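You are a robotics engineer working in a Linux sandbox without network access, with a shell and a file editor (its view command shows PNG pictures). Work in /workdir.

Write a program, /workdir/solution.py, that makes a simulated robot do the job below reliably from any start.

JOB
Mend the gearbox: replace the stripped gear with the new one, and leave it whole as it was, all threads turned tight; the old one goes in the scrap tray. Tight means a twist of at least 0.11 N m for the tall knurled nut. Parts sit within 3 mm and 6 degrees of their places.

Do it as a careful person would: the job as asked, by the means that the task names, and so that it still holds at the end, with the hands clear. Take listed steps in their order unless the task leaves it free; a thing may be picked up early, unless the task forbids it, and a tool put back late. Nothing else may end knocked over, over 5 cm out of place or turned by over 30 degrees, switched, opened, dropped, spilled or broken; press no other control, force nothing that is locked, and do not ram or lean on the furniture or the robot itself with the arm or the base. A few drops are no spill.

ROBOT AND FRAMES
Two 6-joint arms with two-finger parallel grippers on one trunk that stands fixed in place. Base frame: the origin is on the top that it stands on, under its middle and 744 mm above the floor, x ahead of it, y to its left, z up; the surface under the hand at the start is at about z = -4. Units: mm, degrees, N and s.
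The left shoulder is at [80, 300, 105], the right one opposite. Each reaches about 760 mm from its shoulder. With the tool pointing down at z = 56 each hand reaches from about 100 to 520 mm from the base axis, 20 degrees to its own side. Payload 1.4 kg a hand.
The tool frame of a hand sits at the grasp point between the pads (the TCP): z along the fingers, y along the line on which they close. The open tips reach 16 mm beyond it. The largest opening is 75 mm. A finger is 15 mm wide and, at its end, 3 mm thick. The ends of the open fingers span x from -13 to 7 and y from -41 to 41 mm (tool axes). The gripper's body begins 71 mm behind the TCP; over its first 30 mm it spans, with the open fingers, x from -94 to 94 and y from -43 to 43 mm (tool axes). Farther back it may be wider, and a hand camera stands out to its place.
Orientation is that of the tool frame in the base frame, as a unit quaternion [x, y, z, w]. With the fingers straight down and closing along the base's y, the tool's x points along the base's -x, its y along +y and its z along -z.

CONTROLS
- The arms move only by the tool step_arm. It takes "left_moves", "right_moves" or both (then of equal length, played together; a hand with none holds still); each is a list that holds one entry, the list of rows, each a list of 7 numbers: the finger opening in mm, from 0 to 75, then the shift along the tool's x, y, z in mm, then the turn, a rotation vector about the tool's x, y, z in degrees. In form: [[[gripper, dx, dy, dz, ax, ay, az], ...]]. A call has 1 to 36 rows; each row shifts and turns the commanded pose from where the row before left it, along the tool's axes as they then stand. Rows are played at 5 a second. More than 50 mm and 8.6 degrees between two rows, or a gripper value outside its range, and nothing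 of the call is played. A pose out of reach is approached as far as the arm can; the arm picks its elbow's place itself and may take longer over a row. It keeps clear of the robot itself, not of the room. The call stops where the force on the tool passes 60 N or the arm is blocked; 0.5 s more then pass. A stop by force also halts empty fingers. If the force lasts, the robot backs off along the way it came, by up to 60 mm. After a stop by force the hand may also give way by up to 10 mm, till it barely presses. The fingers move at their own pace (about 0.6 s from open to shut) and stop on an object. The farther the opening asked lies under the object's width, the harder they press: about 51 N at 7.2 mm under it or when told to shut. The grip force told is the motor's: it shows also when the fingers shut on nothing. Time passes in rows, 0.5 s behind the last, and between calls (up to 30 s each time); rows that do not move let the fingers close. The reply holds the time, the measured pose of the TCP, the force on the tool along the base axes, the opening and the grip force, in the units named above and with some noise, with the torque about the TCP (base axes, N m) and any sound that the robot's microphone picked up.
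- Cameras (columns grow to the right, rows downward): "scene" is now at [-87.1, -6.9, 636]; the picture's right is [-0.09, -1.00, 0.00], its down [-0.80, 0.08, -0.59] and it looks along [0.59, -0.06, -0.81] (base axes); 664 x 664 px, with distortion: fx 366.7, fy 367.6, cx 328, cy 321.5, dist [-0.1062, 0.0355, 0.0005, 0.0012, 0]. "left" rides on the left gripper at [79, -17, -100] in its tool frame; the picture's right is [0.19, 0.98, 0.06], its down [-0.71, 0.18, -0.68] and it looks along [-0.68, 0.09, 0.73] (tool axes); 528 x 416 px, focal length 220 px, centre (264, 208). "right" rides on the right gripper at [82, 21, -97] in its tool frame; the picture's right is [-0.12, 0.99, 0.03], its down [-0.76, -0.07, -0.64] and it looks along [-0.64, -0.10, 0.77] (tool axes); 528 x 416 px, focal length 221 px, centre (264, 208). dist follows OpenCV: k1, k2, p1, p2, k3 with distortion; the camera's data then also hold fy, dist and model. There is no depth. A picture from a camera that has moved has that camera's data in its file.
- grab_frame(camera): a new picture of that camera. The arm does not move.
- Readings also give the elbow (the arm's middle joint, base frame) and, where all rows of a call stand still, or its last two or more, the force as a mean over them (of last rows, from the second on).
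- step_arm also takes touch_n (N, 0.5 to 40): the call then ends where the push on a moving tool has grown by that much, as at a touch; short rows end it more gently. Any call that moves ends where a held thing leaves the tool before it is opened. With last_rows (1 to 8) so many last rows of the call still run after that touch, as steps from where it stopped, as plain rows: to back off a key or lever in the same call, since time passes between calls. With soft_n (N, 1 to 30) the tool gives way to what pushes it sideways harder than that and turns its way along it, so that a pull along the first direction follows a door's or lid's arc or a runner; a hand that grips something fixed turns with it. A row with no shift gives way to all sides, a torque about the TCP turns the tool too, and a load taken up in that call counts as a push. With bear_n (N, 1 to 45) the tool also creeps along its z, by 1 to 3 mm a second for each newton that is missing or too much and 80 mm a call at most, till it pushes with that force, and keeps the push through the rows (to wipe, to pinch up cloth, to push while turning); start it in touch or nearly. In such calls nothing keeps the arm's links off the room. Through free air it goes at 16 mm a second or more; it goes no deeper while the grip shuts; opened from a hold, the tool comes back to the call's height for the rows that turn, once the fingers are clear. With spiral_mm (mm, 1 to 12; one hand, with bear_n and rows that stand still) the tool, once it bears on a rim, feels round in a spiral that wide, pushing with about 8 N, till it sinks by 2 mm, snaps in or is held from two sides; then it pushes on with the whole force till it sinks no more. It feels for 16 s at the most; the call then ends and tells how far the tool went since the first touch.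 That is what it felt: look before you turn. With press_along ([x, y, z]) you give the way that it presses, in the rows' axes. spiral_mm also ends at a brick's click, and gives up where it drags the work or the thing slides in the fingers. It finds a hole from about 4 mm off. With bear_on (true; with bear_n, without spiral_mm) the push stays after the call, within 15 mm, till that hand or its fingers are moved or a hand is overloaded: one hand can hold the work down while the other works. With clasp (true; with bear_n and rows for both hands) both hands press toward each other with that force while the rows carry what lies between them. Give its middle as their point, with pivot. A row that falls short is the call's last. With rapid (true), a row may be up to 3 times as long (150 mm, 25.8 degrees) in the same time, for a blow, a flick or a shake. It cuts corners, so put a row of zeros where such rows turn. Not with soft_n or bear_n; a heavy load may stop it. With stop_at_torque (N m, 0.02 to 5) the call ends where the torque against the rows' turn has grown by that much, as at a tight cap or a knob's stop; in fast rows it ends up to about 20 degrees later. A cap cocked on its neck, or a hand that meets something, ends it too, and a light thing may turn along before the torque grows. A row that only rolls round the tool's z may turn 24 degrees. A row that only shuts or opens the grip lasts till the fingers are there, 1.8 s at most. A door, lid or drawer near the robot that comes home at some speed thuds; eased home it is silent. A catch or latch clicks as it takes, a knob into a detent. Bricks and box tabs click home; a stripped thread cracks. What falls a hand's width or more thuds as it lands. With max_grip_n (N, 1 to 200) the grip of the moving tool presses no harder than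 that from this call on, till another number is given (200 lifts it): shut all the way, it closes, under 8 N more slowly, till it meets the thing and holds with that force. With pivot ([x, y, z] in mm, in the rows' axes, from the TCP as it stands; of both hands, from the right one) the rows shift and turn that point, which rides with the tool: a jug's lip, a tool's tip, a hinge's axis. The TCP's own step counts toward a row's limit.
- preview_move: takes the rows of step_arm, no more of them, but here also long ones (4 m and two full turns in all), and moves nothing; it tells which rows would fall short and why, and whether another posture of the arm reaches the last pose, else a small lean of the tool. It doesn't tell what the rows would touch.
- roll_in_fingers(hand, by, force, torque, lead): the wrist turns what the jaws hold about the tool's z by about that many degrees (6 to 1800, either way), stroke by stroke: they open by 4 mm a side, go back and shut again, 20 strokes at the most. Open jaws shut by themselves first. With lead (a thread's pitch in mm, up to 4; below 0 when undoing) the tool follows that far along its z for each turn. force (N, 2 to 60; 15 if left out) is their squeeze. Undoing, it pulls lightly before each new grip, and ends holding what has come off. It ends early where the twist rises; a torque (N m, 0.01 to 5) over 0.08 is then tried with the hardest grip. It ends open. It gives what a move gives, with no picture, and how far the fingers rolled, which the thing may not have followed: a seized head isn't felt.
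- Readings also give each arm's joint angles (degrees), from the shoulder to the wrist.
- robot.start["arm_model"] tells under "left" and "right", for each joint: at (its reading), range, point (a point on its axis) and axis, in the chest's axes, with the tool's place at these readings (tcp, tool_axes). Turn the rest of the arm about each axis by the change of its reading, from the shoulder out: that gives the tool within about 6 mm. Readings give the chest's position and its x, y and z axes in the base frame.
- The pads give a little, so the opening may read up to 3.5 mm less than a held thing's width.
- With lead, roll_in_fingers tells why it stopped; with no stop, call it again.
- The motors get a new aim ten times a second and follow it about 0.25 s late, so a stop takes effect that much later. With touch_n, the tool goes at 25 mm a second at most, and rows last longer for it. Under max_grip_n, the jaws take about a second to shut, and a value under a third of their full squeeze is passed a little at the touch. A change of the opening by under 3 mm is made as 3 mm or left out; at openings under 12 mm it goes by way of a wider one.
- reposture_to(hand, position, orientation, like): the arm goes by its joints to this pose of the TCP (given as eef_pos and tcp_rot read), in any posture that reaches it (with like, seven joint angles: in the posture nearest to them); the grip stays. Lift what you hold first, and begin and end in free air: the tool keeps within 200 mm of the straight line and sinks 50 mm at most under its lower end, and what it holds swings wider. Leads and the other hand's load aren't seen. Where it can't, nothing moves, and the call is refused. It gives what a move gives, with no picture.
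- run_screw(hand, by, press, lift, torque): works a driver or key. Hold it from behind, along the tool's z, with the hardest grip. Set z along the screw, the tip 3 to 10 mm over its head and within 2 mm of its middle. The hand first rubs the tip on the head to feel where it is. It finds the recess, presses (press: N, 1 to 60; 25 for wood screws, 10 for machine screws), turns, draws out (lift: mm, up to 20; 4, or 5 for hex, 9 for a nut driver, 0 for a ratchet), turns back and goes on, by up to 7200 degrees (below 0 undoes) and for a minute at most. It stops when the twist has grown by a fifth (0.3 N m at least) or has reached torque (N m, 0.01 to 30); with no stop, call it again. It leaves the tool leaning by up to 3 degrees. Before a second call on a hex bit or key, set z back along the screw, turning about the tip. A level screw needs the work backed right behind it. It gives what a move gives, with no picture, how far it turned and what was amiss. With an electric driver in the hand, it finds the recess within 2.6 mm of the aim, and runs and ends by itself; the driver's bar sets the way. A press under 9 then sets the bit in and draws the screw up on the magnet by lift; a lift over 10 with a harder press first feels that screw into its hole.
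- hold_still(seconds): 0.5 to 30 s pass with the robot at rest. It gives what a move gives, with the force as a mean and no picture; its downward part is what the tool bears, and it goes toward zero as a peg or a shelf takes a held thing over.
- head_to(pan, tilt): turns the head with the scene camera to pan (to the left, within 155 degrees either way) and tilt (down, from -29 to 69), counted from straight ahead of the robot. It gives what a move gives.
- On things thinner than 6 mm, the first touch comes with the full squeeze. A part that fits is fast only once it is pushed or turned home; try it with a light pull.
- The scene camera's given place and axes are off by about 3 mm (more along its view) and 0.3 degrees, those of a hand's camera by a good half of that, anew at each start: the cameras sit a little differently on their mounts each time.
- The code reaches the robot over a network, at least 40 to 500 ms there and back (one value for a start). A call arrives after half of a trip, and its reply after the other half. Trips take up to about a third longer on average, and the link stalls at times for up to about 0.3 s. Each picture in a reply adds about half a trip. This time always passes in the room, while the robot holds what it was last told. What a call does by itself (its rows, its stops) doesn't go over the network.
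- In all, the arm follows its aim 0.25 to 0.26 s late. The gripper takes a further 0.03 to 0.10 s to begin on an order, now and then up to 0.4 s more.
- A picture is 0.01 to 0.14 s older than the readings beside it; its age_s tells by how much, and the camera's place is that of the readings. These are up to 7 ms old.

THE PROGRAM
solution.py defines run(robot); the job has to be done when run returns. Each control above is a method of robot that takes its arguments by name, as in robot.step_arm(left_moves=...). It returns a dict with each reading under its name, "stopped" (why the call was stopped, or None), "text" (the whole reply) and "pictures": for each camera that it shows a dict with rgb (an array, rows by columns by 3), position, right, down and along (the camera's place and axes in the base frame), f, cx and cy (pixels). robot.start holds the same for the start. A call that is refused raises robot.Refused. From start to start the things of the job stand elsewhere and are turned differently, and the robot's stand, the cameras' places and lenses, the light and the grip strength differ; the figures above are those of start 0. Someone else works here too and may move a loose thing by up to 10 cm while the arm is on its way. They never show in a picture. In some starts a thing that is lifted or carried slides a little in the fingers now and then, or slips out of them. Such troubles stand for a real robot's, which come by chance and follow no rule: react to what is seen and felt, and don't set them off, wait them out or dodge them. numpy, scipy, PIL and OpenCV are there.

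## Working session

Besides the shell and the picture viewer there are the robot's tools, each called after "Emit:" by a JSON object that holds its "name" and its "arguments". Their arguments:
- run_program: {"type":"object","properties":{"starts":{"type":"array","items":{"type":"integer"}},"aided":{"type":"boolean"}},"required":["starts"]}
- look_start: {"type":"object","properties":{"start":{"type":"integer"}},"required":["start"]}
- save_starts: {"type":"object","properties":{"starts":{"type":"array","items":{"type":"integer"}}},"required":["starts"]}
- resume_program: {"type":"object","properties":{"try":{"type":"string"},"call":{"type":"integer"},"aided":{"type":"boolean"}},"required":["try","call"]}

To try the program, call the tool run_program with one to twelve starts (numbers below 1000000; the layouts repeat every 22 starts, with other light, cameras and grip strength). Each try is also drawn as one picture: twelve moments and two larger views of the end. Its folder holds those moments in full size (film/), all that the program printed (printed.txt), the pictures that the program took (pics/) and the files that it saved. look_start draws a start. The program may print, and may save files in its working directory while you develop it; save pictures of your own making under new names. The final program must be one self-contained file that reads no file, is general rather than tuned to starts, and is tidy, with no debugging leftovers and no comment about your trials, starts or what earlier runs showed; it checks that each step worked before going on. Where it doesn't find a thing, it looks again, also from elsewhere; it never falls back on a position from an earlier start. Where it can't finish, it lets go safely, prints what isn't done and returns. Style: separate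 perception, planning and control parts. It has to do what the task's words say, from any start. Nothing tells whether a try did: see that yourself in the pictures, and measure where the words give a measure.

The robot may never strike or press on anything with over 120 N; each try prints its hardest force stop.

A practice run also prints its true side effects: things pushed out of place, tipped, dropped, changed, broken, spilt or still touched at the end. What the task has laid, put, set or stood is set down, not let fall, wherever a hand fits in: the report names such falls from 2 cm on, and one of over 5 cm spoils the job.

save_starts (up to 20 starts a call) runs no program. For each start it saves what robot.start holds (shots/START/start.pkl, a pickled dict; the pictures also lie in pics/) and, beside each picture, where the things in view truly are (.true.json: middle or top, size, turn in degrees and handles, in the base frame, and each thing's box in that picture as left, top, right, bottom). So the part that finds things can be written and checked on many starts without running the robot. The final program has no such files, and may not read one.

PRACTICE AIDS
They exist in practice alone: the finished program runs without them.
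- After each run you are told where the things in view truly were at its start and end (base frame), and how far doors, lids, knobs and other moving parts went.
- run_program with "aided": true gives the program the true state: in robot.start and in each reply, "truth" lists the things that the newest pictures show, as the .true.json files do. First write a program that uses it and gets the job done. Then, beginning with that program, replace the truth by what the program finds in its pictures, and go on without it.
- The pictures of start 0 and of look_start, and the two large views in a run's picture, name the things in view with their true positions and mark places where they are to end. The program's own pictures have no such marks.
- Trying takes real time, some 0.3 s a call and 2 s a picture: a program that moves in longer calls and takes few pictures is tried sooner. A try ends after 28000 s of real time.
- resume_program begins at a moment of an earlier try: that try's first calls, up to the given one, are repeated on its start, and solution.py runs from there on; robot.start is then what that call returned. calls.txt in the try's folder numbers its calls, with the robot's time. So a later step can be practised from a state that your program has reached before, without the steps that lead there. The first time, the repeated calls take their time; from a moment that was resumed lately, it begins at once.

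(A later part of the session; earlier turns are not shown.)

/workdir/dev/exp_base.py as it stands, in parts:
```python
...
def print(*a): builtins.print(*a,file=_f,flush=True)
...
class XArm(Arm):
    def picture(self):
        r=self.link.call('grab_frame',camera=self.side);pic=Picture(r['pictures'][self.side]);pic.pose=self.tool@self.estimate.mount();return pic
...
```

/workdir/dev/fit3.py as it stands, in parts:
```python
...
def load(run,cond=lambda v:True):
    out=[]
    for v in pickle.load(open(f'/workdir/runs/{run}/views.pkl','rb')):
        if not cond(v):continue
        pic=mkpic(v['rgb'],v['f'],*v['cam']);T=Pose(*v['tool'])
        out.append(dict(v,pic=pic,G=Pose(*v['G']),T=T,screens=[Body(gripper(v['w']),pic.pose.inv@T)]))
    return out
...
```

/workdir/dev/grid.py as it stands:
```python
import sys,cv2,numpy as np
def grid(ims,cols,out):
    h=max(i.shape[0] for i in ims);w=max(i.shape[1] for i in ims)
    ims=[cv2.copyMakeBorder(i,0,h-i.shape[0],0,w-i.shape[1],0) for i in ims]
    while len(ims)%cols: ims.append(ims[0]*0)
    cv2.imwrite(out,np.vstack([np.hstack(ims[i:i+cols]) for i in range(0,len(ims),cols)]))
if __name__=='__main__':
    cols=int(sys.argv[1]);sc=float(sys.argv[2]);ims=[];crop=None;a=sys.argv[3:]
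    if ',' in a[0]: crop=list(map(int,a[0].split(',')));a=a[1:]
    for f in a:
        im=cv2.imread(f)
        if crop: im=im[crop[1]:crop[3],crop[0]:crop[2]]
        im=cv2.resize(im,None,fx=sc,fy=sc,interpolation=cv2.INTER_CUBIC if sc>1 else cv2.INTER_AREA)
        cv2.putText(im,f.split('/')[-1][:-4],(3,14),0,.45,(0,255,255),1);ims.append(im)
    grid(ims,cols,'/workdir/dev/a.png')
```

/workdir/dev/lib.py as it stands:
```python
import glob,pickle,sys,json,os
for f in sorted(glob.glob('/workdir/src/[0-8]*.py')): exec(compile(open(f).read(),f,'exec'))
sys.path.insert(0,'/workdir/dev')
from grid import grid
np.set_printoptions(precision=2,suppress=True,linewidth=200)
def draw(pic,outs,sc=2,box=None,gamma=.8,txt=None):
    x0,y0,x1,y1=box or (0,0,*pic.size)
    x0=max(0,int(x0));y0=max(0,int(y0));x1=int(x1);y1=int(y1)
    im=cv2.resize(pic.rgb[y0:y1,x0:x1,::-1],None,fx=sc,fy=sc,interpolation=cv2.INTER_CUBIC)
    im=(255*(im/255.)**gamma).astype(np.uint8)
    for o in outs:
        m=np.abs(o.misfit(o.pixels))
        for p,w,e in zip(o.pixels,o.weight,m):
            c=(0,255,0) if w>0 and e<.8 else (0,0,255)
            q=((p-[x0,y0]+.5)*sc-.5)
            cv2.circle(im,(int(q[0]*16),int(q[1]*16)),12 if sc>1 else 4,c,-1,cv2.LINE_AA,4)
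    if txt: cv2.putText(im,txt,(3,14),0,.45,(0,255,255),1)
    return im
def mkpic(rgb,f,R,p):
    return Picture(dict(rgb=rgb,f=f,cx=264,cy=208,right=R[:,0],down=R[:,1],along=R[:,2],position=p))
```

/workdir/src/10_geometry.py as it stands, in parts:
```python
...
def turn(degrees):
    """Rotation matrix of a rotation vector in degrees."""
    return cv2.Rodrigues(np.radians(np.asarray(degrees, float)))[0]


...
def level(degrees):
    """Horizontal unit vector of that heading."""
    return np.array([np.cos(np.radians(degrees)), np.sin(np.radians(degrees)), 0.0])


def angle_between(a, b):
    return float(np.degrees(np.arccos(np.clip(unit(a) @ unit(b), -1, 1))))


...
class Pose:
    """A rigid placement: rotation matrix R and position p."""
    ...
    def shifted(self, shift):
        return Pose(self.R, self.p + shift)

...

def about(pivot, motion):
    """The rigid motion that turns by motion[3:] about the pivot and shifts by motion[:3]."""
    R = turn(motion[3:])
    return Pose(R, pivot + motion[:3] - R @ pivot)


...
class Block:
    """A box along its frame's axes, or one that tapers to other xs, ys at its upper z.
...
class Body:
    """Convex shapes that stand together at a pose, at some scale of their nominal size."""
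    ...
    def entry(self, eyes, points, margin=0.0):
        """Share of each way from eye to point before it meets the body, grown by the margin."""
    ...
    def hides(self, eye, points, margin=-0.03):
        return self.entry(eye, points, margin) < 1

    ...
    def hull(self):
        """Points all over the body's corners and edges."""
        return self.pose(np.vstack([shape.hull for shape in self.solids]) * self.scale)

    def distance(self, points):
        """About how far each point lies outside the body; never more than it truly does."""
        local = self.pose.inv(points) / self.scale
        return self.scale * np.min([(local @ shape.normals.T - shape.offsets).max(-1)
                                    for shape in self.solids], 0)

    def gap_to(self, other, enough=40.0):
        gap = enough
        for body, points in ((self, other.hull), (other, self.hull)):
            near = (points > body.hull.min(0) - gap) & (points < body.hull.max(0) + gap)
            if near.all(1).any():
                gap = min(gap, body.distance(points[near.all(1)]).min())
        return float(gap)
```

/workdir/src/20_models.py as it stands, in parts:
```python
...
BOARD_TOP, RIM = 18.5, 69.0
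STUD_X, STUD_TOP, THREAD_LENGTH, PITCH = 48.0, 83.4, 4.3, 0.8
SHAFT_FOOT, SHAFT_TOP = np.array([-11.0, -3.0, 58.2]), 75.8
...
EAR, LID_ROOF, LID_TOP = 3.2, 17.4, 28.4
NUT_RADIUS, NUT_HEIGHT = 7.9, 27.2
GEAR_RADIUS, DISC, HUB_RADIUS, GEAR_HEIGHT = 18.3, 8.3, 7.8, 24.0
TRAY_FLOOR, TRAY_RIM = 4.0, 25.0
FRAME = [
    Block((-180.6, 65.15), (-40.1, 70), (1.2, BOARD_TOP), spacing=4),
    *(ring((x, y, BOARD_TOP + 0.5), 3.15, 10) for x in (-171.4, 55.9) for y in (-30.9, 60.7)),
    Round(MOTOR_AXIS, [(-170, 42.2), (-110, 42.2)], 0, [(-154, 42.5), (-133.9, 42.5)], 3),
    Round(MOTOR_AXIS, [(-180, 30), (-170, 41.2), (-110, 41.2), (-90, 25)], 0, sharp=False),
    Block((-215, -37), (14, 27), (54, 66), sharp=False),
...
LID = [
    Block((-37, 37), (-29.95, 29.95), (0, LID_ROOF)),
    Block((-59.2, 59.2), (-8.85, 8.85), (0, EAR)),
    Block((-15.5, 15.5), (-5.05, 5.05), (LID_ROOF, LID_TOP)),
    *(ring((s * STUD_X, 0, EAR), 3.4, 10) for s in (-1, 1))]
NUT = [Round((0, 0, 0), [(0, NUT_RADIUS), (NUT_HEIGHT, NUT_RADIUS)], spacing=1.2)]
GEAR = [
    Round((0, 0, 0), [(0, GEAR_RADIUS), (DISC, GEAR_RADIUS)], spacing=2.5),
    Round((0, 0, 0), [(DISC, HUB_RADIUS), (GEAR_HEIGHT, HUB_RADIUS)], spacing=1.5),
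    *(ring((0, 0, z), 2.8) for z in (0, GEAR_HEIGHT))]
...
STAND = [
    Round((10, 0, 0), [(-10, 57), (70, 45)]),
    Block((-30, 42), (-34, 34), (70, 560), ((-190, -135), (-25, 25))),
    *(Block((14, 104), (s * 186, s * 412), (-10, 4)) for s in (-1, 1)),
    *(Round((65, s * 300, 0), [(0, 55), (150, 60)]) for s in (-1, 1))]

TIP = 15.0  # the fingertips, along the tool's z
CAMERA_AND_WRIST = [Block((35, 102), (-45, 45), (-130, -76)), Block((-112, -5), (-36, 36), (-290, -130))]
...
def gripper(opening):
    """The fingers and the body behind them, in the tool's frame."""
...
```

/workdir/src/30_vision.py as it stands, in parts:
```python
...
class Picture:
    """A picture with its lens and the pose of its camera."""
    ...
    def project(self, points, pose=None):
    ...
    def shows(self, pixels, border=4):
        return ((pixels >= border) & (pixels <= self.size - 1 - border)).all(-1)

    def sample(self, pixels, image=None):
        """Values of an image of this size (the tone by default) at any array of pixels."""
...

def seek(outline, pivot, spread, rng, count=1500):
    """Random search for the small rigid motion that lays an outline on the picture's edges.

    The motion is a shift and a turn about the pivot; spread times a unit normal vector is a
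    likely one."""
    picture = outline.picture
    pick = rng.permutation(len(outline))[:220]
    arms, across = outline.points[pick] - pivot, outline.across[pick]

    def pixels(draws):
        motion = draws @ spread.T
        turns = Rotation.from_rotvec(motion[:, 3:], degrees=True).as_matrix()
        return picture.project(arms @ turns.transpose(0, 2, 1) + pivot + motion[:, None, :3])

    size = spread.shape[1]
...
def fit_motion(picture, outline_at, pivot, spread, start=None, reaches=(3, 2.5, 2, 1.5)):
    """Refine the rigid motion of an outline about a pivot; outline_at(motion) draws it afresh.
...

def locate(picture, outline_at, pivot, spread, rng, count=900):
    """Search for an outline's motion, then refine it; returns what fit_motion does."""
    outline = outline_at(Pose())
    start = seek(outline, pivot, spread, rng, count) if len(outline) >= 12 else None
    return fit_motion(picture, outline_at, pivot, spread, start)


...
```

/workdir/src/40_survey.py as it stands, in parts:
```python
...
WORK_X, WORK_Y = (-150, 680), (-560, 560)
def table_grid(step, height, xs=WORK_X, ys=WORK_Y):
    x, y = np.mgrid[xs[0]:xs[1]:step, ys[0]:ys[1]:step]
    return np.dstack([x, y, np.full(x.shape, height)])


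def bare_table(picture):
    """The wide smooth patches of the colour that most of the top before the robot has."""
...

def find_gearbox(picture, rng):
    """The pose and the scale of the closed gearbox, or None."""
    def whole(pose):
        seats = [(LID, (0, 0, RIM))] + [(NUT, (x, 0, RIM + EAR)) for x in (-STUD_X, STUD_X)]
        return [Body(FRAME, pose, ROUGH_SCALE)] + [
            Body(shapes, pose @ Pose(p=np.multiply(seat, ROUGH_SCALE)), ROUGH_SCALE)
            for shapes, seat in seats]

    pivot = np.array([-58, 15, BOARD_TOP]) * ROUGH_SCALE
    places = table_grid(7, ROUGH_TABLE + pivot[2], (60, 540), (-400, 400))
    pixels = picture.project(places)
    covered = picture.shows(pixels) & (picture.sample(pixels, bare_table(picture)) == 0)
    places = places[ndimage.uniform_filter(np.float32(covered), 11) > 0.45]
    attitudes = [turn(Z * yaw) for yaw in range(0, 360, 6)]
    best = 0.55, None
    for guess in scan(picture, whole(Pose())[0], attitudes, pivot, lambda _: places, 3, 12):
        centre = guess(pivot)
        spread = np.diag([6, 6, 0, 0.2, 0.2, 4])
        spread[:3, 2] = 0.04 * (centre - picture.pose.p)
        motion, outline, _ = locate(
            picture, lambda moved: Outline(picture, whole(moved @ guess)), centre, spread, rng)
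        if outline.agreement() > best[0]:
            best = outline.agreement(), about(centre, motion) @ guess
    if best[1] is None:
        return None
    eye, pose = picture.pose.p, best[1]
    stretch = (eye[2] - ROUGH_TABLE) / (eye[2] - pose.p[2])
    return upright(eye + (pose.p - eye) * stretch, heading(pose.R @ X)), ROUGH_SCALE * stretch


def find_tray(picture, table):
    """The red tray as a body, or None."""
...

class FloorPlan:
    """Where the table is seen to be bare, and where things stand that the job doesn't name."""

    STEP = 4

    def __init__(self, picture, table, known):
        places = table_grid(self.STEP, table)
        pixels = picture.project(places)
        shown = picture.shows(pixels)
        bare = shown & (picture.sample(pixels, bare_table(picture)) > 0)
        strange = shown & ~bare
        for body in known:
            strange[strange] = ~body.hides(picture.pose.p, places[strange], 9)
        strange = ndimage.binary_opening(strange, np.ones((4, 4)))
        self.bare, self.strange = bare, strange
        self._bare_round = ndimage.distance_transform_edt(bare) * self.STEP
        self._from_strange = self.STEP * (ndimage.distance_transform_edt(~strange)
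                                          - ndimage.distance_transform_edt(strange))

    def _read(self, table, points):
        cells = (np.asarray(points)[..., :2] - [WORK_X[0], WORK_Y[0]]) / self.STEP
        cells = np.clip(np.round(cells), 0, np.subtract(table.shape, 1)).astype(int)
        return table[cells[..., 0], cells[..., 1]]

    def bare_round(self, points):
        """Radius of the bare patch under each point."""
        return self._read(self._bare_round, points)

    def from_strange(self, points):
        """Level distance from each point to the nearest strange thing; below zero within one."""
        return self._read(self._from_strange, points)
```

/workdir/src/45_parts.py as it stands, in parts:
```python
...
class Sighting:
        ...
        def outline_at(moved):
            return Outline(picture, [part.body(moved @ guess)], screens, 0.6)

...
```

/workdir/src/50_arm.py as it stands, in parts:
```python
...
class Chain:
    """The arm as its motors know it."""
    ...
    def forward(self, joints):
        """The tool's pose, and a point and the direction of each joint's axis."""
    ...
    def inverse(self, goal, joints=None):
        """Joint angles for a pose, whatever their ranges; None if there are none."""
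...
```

View /workdir/dev/a.png

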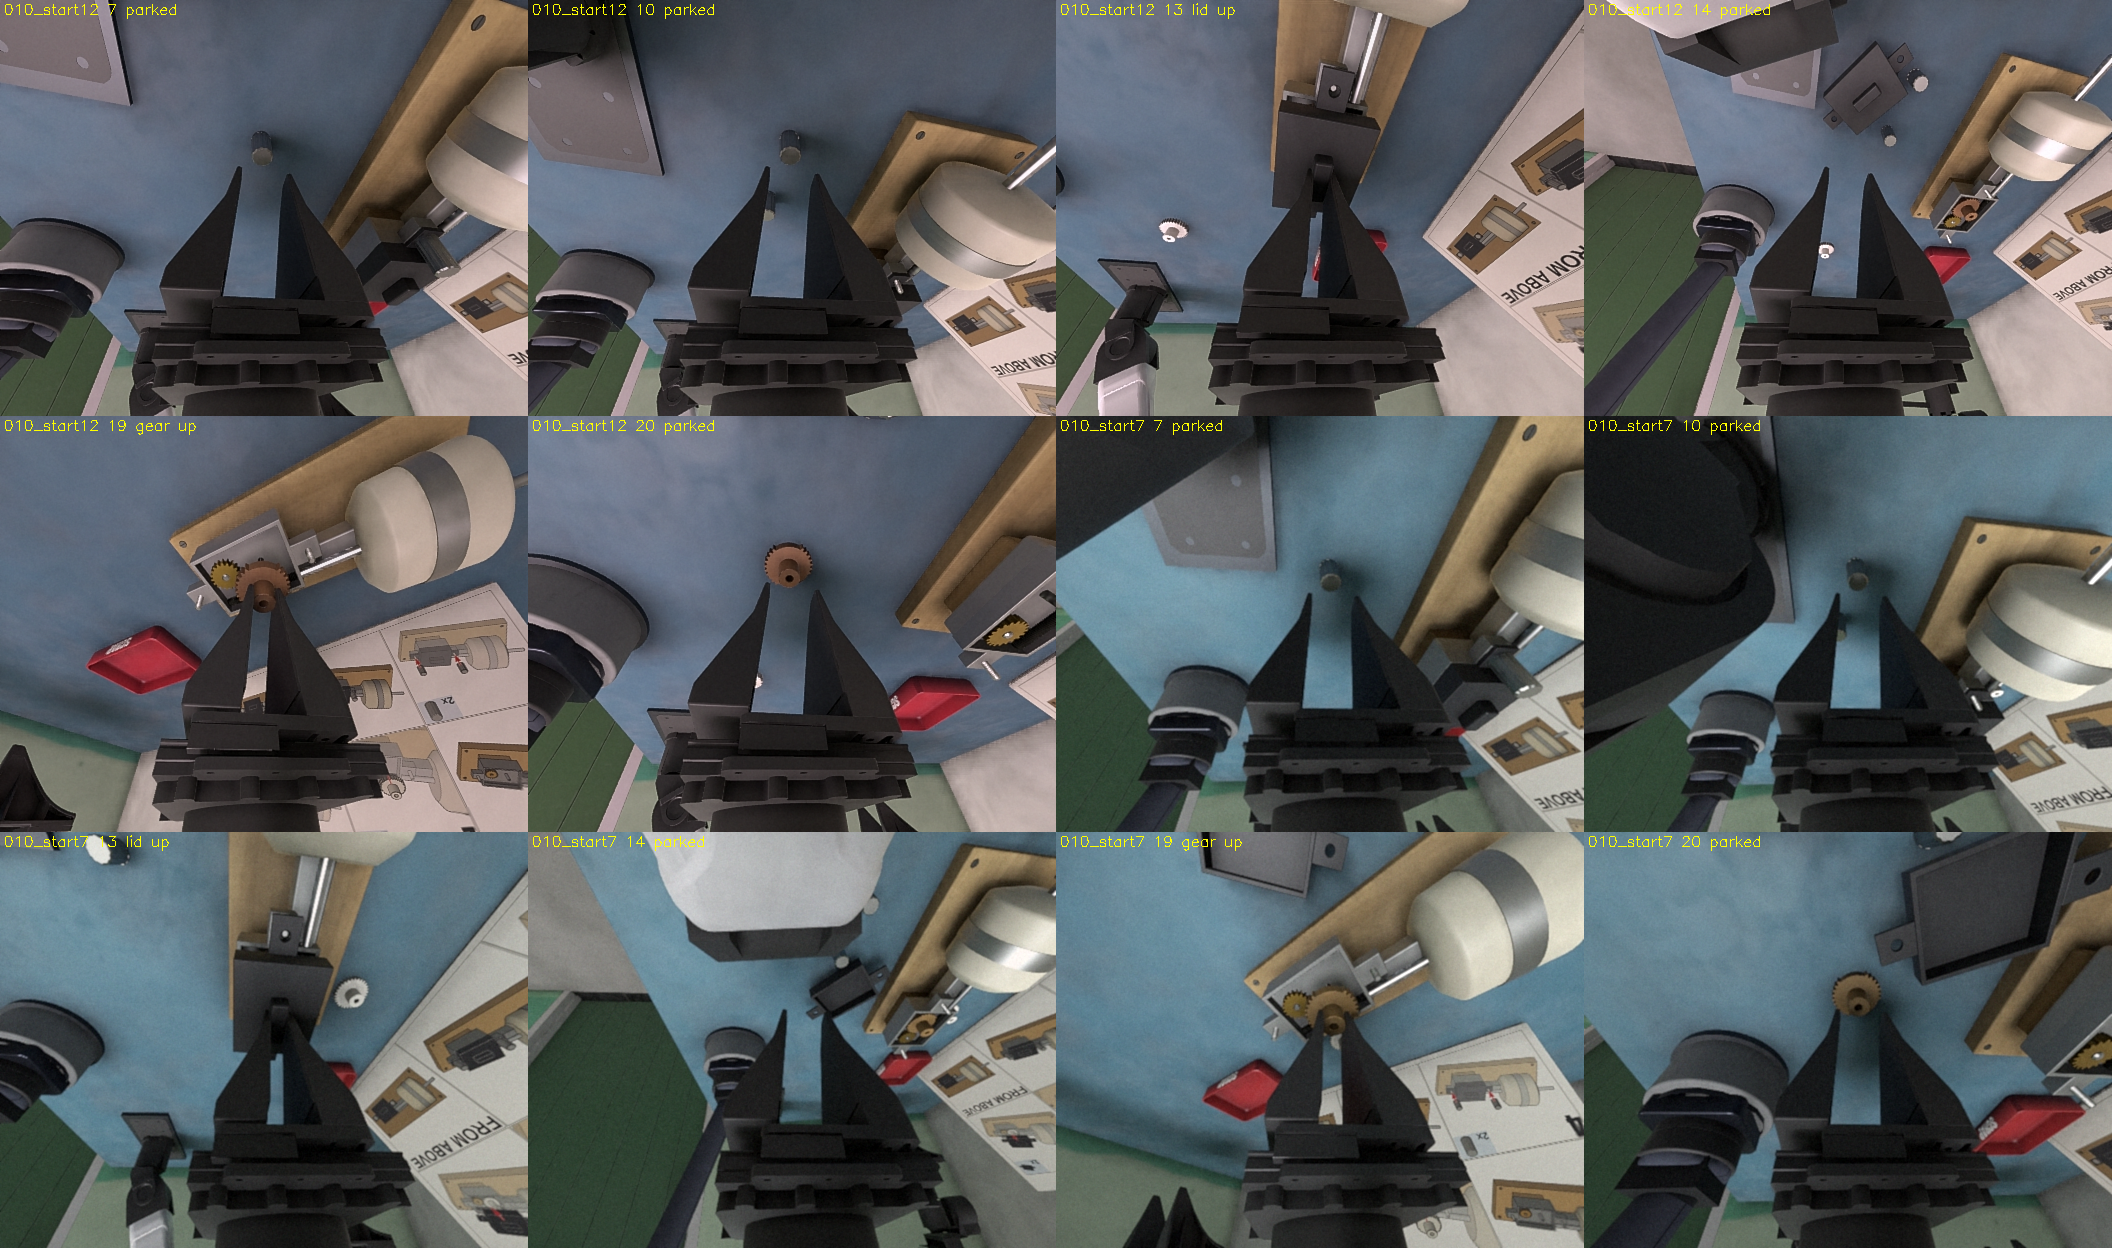

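```bash
cd /workdir/dev && tail -7 ../runs/011_start15/log.txt | cut -c1-420; grep -a "tq" ../runs/011_start38/log.txt | head -12; cat > t.py <<'E'
from lib import *
s=pickle.load(open('../shots/15/start.pkl','rb'))
ch=Chain(s['arm_model']['left'],Pose(np.array(s['chest axes']).T,s['chest position']))
print(ch.low,ch.high,ch.points,ch.axes,sep='\n')
D=np.diag([1.,-1,-1])
for z in(30,140):
  for roll in(0,60,110):
    o=[]
    for r in(130,150,170,190,210):
        g=Pose(turn(Z*(140+roll))@D,ch.points[0]*[1,1,0]+level(-40)*r+Z*z);q=ch.inverse(g)
        _,p,_=ch.forward(q);h=Body(gripper(75)+CAMERA_AND_WRIST,g).hull
        w=p[2]-p[1];t=np.clip((h-p[1])@w/(w@w),0,1);d=np.linalg.norm(h-p[1]-t[:,None]*w,axis=1).min()
        o.append((r,int(d),int(Body(STAND).gap_to(Body(gripper(75)+CAMERA_AND_WRIST,g)))))
    print(z,roll,o)
print([[ (x.get('tilt'),x['size']) for x in json.load(open(f'../shots/{i}/pics/000_scene.true.json'))['things'] if x['name']=='new gear'] for i in range(0,40,3)])
print([x for x in json.load(open(f'../shots/7/pics/000_scene.true.json'))['things'] if 'tray' in x['name'] or 'leaf' in x['name']])
print([k for k in s])
E
python t.py
```

```text
30 0 [(130, True, [-18.0, 142.0, 56.0]), (150, True, [-13.0, 138.0, 55.0]), (170, False, [-9.0, 135.0, 54.0]), (190, False, [-4.0, 131.0, 53.0]), (210, False, [0.0, 126.0, 53.0])]
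30 60 [(130, False, [-23.0, 145.0, 58.0]), (150, False, [-18.0, 142.0, 56.0]), (170, False, [-13.0, 138.0, 55.0]), (190, False, [-8.0, 134.0, 54.0]), (210, False, [-4.0, 130.0, 53.0])]
30 110 [(130, False, [-33.0, 150.0, 63.0]), (150, False, [-27.0, 147.0, 60.0]), (170, False, [-22.0, 144.0, 58.0]), (190, False, [-17.0, 141.0, 56.0]), (210, False, [-12.0, 137.0, 55.0])]
140 0 [(130, False, [-21.0, 119.0, 83.0]), (150, False, [-17.0, 116.0, 81.0]), (170, False, [-13.0, 112.0, 80.0]), (190, False, [-8.0, 109.0, 79.0]), (210, False, [-4.0, 105.0, 79.0])]
140 60 [(130, False, [-25.0, 121.0, 85.0]), (150, False, [-21.0, 118.0, 83.0]), (170, False, [-17.0, 115.0, 81.0]), (190, False, [-12.0, 112.0, 80.0]), (210, False, [-8.0, 109.0, 79.0])]
140 110 [(130, False, [-33.0, 125.0, 89.0]), (150, False, [-29.0, 123.0, 86.0]), (170, False, [-24.0, 120.0, 84.0]), (190, False, [-20.0, 118.0, 82.0]), (210, False, [-16.0, 115.0, 81.0])]
{'stopped': None, 'text': 'every row is in reach', 'every row is in reach': '', 'truth': [{'name': 'new gear', 'centre': [167.0, -6.0, 8.0], 'size': [36.0, 36.0, 24.0], 'yaw': -28.0, 'tilt': 0, 'foot_top_z': [-4.0, 20.0]}, {'name': 'gearbox lid', 'centre': [232.0, 113.0, 79.0], 'size': [117.0, 59.0, 30.0], 'yaw': -85.0, 'tilt': 0, 'foot_top_z': [65.0, 94.0]}, {'name': 'tall knurled nut', 'centre': [228.0, 161.0, 82.0
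   tq [ 0.04 -0.01  0.07  0.05  0.03  0.03  0.03  0.01  0.07  0.05]
   tq [0.04 0.07 0.08 0.08 0.04 0.05 0.09 0.04 0.05 0.04]
   tq [0.01 0.01 0.06 0.05 0.06 0.08 0.03 0.04 0.01 0.07]
   tq [0.04 0.05 0.03 0.06 0.01 0.04 0.06 0.1  0.01 0.  ]
   tq [0.04 0.11 0.06 0.03 0.05 0.06 0.06 0.04 0.06 0.03]
   tq [0.04 0.05 0.01 0.1  0.   0.06 0.03 0.02 0.01 0.03]
   tq [0.06 0.04 0.04 0.07 0.08 0.03 0.04 0.03 0.05 0.03]
   tq [0.08 0.06 0.04 0.05 0.   0.05 0.06 0.03 0.01 0.02]
   tq [ 0.04  0.    0.05  0.06  0.09  0.08  0.03  0.03  0.04 -0.01]
   tq [-0.01  0.03  0.08  0.02  0.06  0.06  0.28  0.56  0.67  0.4 ]
   tq [0.45 0.46 0.66 0.71 0.38 0.54 0.61 0.68 0.35 0.45]
   tq [0.03 0.03 0.08 0.07 0.03 0.03 0.06 0.05 0.05 0.07]
[-148.  -88.    2.  -88.    2. -118.]
[173. 118. 175.  88. 178. 118.]
[[ 60.  300.2  64.3]
 [ 80.  300.  105.2]
 [195.  299.1 342.9]
 [447.2 297.1 347.7]
 [484.5 296.8 272.6]
 [444.  296.9 238.4]]
[[ 0.    0.   -1.  ]
 [ 0.01  1.    0.  ]
 [ 0.01  1.    0.  ]
 [ 0.01  1.    0.  ]
 [ 1.   -0.01 -0.03]
 [ 0.03  0.    1.  ]]
30 0 [(130, 8, -33), (150, 28, -13), (170, 48, 4), (190, 68, 23), (210, 87, 40)]
30 60 [(130, 49, 5), (150, 67, 23), (170, 86, 36), (190, 104, 40), (210, 121, 40)]
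30 110 [(130, 20, -25), (150, 37, -6), (170, 55, 11), (190, 74, 29), (210, 93, 40)]
140 0 [(130, 47, 40), (150, 59, 40), (170, 71, 40), (190, 83, 40), (210, 95, 40)]
140 60 [(130, 76, 20), (150, 95, 31), (170, 109, 40), (190, 121, 40), (210, 132, 40)]
140 110 [(130, 68, 11), (150, 79, 25), (170, 90, 36), (190, 103, 40), (210, 115, 40)]
[[(0, [34.0, 34.0, 23.0])], [(0, [35.0, 35.0, 23.0])], [(0, [34.0, 34.0, 23.0])], [(0, [34.0, 34.0, 22.0])], [(0, [34.0, 34.0, 23.0])], [(0, [36.0, 36.0, 24.0])], [(0, [34.0, 34.0, 22.0])], [(0, [34.0, 34.0, 22.0])], [(0, [35.0, 35.0, 23.0])], [(0, [33.0, 33.0, 22.0])], [(0, [35.0, 35.0, 23.0])], [(0, [35.0, 35.0, 23.0])], [(0, [35.0, 35.0, 23.0])], [(0, [35.0, 35.0, 23.0])]]
[{'name': 'scrap tray', 'centre': [369.0, -94.0, 6.0], 'size': [129.0, 94.0, 26.0], 'yaw': -91.0, 'tilt': 0, 'foot_top_z': [-7.0, 19.0], 'box': [349, 350, 399, 387]}, {'name': 'gearbox leaflet', 'centre': [557.0, 73.0, 127.0], 'size': [425.0, 195.0, 268.0], 'yaw': -98.0, 'tilt': 0, 'foot_top_z': [-7.0, 261.0], 'box': [245, 223, 407, 352]}]
['stopped', 'text', 'clock', 'left_eef_pos', 'left_tcp_rot', 'left_ft_force', 'left_wrist_torque', 'left_width', 'left_finger_force', 'left_joint angles', 'left_elbow', 'right_eef_pos', 'right_tcp_rot', 'right_ft_force', 'right_wrist_torque', 'right_width', 'right_finger_force', 'right_joint angles', 'right_elbow', 'chest position', 'chest axes', 'head pan, tilt', 'pictures', 'arm_model']
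```

```bash
cd /workdir && cat > src/25_bench.py <<'E'
# =====================================================================================
# What is known of the bench
# =====================================================================================

SEATED, HELD, LOOSE, LOST = "seated", "held", "loose", "lost"


class Part:
    """A part of the gearbox. Lengths are nominal; heights count from its underside."""

    shapes = None
    round = True     # looks the same however it is turned about its own axis
    rests = (0,)     # tilts at which it can lie: upright, the next best, and any others
    topples = 0      # from this tilt or less it falls back on its underside
    radius = 0
    middle = 0       # height of its bulk
    proud = 0        # how far above its seat it stays when it is only slipped on
    tolerance = 0.9  # pixels by which its edges may miss its shapes

    def __init__(self, bench, name, seat, pin):
        self.bench, self.name = bench, name
        self._seat, self._pin = np.array(seat, float), pin
        self.state, self.arm = SEATED, None
        self.place = Pose()  # from its seat if seated, from the tool if held, else from the base

    @property
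    def seat(self):
        return self.bench.gearbox @ Pose(p=self._seat * self.bench.scale)

    @property
    def pin(self):
        """How far it has to rise from its seat to clear its studs or its shaft."""
        return (self._pin - self._seat[2]) * self.bench.scale

    @property
    def anchor(self):
        if self.state == HELD:
            return self.arm.tool
        return self.seat if self.state == SEATED else Pose()

    @property
    def pose(self):
        return self.anchor @ self.place

    def put(self, state, pose, arm=None):
        self.state, self.arm = state, arm
        self.place = self.anchor.inv @ pose

    def lose(self):
        self.put(LOST, self.pose)

    def body(self, pose=None):
        return Body(self.shapes, pose or self.pose, self.bench.scale)

    def centre(self, pose=None):
        return (pose or self.pose)(Z * self.middle * self.bench.scale)

    def resting(self, attitude, spot):
        """Its pose with the bulk over that spot and its lowest point on the spot's level."""
        pose = Pose(attitude)
        lowest = self.body(pose).hull[:, 2].min()
        return pose.shifted(spot - np.r_[self.centre(pose)[:2], lowest])

    def is_on_its_pin(self, pose):
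        offset = self.seat.inv @ pose
        return (np.hypot(*offset.p[:2]) < 3.5 and -4 < offset.p[2] < self.proud + 3.5
                and tilt_of(offset) < 10)

    def handle(self, approach):
        """The point to take it by and its width there, for fingers that point this way."""
        raise NotImplementedError

    def has_colour(self, rgb):
        return True


class Nut(Part):
    shapes, rests, topples = NUT, (0, 90, 180), 20
    radius, middle, proud = NUT_RADIUS, NUT_HEIGHT / 2, THREAD_LENGTH

    def handle(self, approach):
        return Z * (self.middle - approach[2] * (self.middle - PAD)), 2 * NUT_RADIUS


class Lid(Part):
    shapes, round, rests, topples = LID, False, (0, 180, 157), 68
    radius, middle = 60, LID_ROOF / 2

    def handle(self, approach):
        if approach[2] < -0.5:
            return Z * (LID_TOP - PAD), 12
        return np.array([-np.copysign(53, approach[0]), 0, EAR / 2]), 18

    def has_colour(self, rgb):
        return 0.6 * rgb.max() < rgb.min() < 130


class Gear(Part):
    shapes, rests, topples, tolerance = GEAR, (0, 123, 180), 55, 1.4
    radius, middle = GEAR_RADIUS, DISC / 2

    def handle(self, approach):
        if approach[2] < -0.6:
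            return Z * (DISC + GEAR_HEIGHT) / 2, 2 * HUB_RADIUS
        return Z * self.middle, 2 * GEAR_RADIUS - 1


class NewGear(Gear):
    def has_colour(self, rgb):
        return rgb.min() > 0.7 * rgb.max()


class StrippedGear(Gear):
    def has_colour(self, rgb):
        return rgb[2] < 0.8 * rgb[0]


class Bench:
    """The gearbox, its parts and the tray. The gearbox anchors the frame that all poses are in."""

    def __init__(self, gearbox, scale):
        self.gearbox, self.scale = gearbox, scale
        self.table = gearbox.p[2]
        self.stand = Body(STAND)
        self.tray = self.floor_plan = None
        self.nuts = [Nut(self, name, (x, 0, RIM + EAR), STUD_TOP)
                     for name, x in (("outer nut", STUD_X), ("inner nut", -STUD_X))]
        self.lid = Lid(self, "lid", (0, 0, RIM), STUD_TOP)
        self.old_gear = StrippedGear(self, "stripped gear", SHAFT_FOOT, SHAFT_TOP)
        self.new_gear = NewGear(self, "new gear", SHAFT_FOOT, SHAFT_TOP)
        self.new_gear.lose()
        self.parts = [*self.nuts, self.lid, self.old_gear, self.new_gear]

    @property
    def frame(self):
        return Body(FRAME, self.gearbox, self.scale)

    def things(self, without=None):
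        """Bodies of all that is known to stand on the table, the gearbox's frame first."""
        parts = [part.body() for part in self.parts
                 if part.state in (SEATED, LOOSE) and part is not without]
        return [self.frame, *parts] + ([self.tray] if self.tray else [])

    def load_of(self, arm):
        return next((part for part in self.parts if part.arm is arm), None)

    def in_tray(self, part):
        below = np.r_[part.centre()[:2], self.table + TRAY_FLOOR / 2]
        return (part.state == LOOSE and self.tray.distance(below) < 0
                and part.body().hull[:, 2].min() < self.table + TRAY_RIM / 2)
E
python - <<'E'
import re
p='/workdir/src/10_geometry.py';s=open(p).read()
s=s.replace('''def about(pivot, motion):''','''def tilt_of(pose):
    return angle_between(pose.R @ Z, Z)


def level_distance(a, b):
    return np.linalg.norm(np.subtract(a, b)[..., :2], axis=-1)


def about(pivot, motion):''')
open(p,'w').write(s)
p='/workdir/src/20_models.py';s=open(p).read()
i=s.index('TIP = 15.0')
s=s[:i]+'''# The hand, in the tool's frame.
TIP, PAD = 15.0, 4.0  # the fingertips along z, and how far behind them a part is held
PALM = [Block((-94, 35), (-48, 48), (-130, -66), sharp=False),
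        Block((-94, 0), (-85, 85), (-90, -64), sharp=False)]
CAMERA_AND_WRIST = [Block((35, 102), (-45, 45), (-130, -76)),
                    Block((-112, -5), (-36, 36), (-290, -130))]


@lru_cache(maxsize=64)
def fingers(opening):
    shapes = []
    for side in (-1, 1):
        def ys(inner, outer):
            return side * (opening / 2 + inner), side * (opening / 2 + outer)
        shapes += [
            Block((-33.3, 5.8), ys(0.8, 8.45), (-18, 14), ((-6.2, 5.45), ys(0.05, 2.85)),
                  spacing=1.5),
            Block((-60, 14), ys(0, 30), (-66, -17), ((-33, 8), ys(0.3, 9)), sharp=False)]
    return shapes
'''
open(p,'w').write(s)
p='/workdir/src/30_vision.py';s=open(p).read()
s=s.replace('''def locate(picture, outline_at, pivot, spread, rng, count=900):
    """Search for an outline's motion, then refine it; returns what fit_motion does."""
    outline = outline_at(Pose())
    start = seek(outline, pivot, spread, rng, count) if len(outline) >= 12 else None
    return fit_motion(picture, outline_at, pivot, spread, start)''','''def locate(picture, outline_at, pivot, spread, count=900, slack=1.0):
    """Search for an outline's motion, then refine it; returns what fit_motion does.

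    With more slack the result leans less on the guess."""
    outline = outline_at(Pose())
    start = seek(outline, pivot, spread, count) if count and len(outline) >= 12 else None
    return fit_motion(picture, outline_at, pivot, spread * slack, start)''')
s=s.replace("def seek(outline, pivot, spread, rng, count=1500):","def seek(outline, pivot, spread, count):")
s=s.replace("    picture = outline.picture\n    pick = rng","    picture, rng = outline.picture, np.random.default_rng(len(outline))\n    pick = rng")
open(p,'w').write(s)
p='/workdir/src/40_survey.py';s=open(p).read()
s=s.replace("def find_gearbox(picture, rng):","def find_gearbox(picture):").replace("centre, spread, rng)","centre, spread)")
i=s.index('class FloorPlan')
s=s[:i]+'''class FloorPlan:
    """Where the table is seen to be bare, and where things stand that aren't accounted for."""

    STEP = 3

    def __init__(self, picture, table, known):
        self.places = table_grid(self.STEP, table)
        pixels = picture.project(self.places)
        shown = picture.shows(pixels)
        bare = shown & (picture.sample(pixels, bare_table(picture)) > 0)
        odd = shown & ~bare
        for body in known:
            odd[odd] = ~body.hides(picture.pose.p, self.places[odd], 6)
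        self._patches = ndimage.label(ndimage.binary_opening(odd, np.ones((4, 4))))[0]
        self._areas = np.bincount(self._patches.ravel()) * self.STEP ** 2
        self._colours = picture.sample(pixels, picture.rgb)
        strange = (self._patches > 0) & (self._areas[self._patches] > 5000)
        self._bare_round = ndimage.distance_transform_edt(bare) * self.STEP
        self._from_strange = self.STEP * (ndimage.distance_transform_edt(~strange)
                                          - ndimage.distance_transform_edt(strange))

    def _read(self, table, points):
        cells = (np.asarray(points)[..., :2] - [WORK_X[0], WORK_Y[0]]) / self.STEP
        cells = np.clip(np.round(cells), 0, np.subtract(table.shape, 1)).astype(int)
        return table[cells[..., 0], cells[..., 1]]

    def bare_round(self, points):
        """Radius of the bare patch under each point."""
        return self._read(self._bare_round, points)

    def from_strange(self, points):
        """Level distance from each point to the nearest large odd patch; below zero within one."""
        return self._read(self._from_strange, points)

    def specks(self, part):
        """Middles of the odd patches that may be this part, the likeliest first."""
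        footprint = np.prod(np.ptp(part.body(Pose()).hull[:, :2], axis=0) + 6)
        found = []
        for label in np.flatnonzero((self._areas > footprint / 6) & (self._areas < footprint * 5)):
            patch = self._patches == label
            border = ndimage.binary_dilation(patch, iterations=3) & ~patch
            merit = (part.has_colour(np.median(self._colours[patch], 0))
                     + 2 * np.mean(self._bare_round[border] > 0)
                     - abs(np.log(self._areas[label] / footprint)))
            found.append((merit, self.places[patch].mean(0)))
        return [middle for _, middle in sorted(found, key=lambda entry: -entry[0])]
'''
open(p,'w').write(s)
E
cd dev && cat > t_survey.py <<'E'
from lib import *
import time
ims=[]
cache=pickle.load(open('gb.pkl','rb')) if os.path.exists('gb.pkl') else {}
for st in map(int,sys.argv[1:]):
    s=pickle.load(open(f'../shots/{st}/start.pkl','rb'));pic=Picture(s['pictures']['scene'])
    t=json.load(open(f'../shots/{st}/pics/000_scene.true.json'))['things'];t={x['name']:x for x in t}
    if st not in cache:
        r=find_gearbox(pic);cache[st]=(r[0].R,r[0].p,r[1]);pickle.dump(cache,open('gb.pkl','wb'))
    c=cache[st];b=Bench(Pose(*c[:2]),c[2]);b.tray=find_tray(pic,b.table);t0=time.time()
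    b.floor_plan=fp=FloorPlan(pic,b.table,b.things()+[b.stand])
    S=fp.specks(b.new_gear)
    print(st,'%.1fs'%(time.time()-t0),len(S),[(int(np.linalg.norm(x[:2]-t['new gear']['centre'][:2])),x[:2].astype(int).tolist()) for x in S[:4]])
    im=np.dstack([(fp._bare_round>0)*200,(fp._patches>0)*(fp._from_strange>0)*255,(fp._from_strange<0)*255]).astype(np.uint8)[::-1,::-1].copy();cv2.putText(im,str(st),(3,14),0,.5,(0,255,255));ims.append(im)
grid(ims[::2][:20],5,'a.png')
E
python t_survey.py $(seq 0 39)
```

```text
0 0.2s 1 [(5, [266, -18])]
1 0.2s 1 [(6, [218, -46])]
2 0.2s 2 [(5, [138, -16]), (579, [673, -237])]
3 0.2s 1 [(1, [88, -96])]
4 0.2s 1 [(9, [225, 116])]
5 0.2s 2 [(7, [232, 34]), (276, [157, 300])]
6 0.2s 1 [(5, [243, -37])]
7 0.2s 3 [(8, [375, 88]), (293, [155, 290]), (479, [673, -281])]
8 0.2s 2 [(0, [172, -117]), (332, [-142, -225])]
9 0.2s 1 [(3, [221, -3])]
10 0.2s 2 [(4, [21, 136]), (182, [-138, 231])]
11 0.2s 2 [(3, [207, 90]), (404, [-77, -198])]
12 0.2s 1 [(3, [155, -88])]
13 0.2s 1 [(2, [134, 26])]
14 0.3s 3 [(2, [105, -7]), (553, [-22, -546]), (482, [-137, 410])]
15 0.2s 1 [(6, [172, -9])]
16 0.2s 3 [(2, [177, 75]), (380, [-135, 286]), (682, [667, 551])]
17 0.2s 1 [(1, [171, -28])]
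18 0.2s 3 [(8, [193, 38]), (273, [173, 306]), (148, [334, 20])]
19 0.3s 1 [(6, [268, 188])]
20 0.2s 1 [(8, [421, 141])]
21 0.2s 1 [(6, [236, -135])]
22 0.2s 1 [(5, [266, -13])]
23 0.2s 1 [(1, [213, -40])]
24 0.1s 2 [(2, [138, -18]), (549, [280, -550])]
25 0.2s 1 [(4, [83, -97])]
26 0.1s 2 [(3, [219, 114]), (507, [-85, -294])]
27 0.2s 2 [(11, [236, 34]), (259, [136, 275])]
28 0.2s 2 [(5, [245, -34]), (373, [-66, 179])]
29 0.2s 2 [(12, [379, 87]), (621, [180, -504])]
30 0.2s 2 [(6, [167, -121]), (318, [-143, -166])]
31 0.2s 1 [(4, [227, 0])]
32 0.2s 2 [(0, [16, 136]), (176, [-140, 216])]
33 0.2s 1 [(5, [214, 87])]
34 0.2s 1 [(2, [157, -84])]
35 0.2s 1 [(6, [127, 22])]
36 0.2s 2 [(4, [106, -5]), (617, [667, 242])]
37 0.2s 1 [(2, [168, -3])]
38 0.2s 1 [(2, [178, 72])]
39 0.2s 1 [(0, [171, -29])]
```

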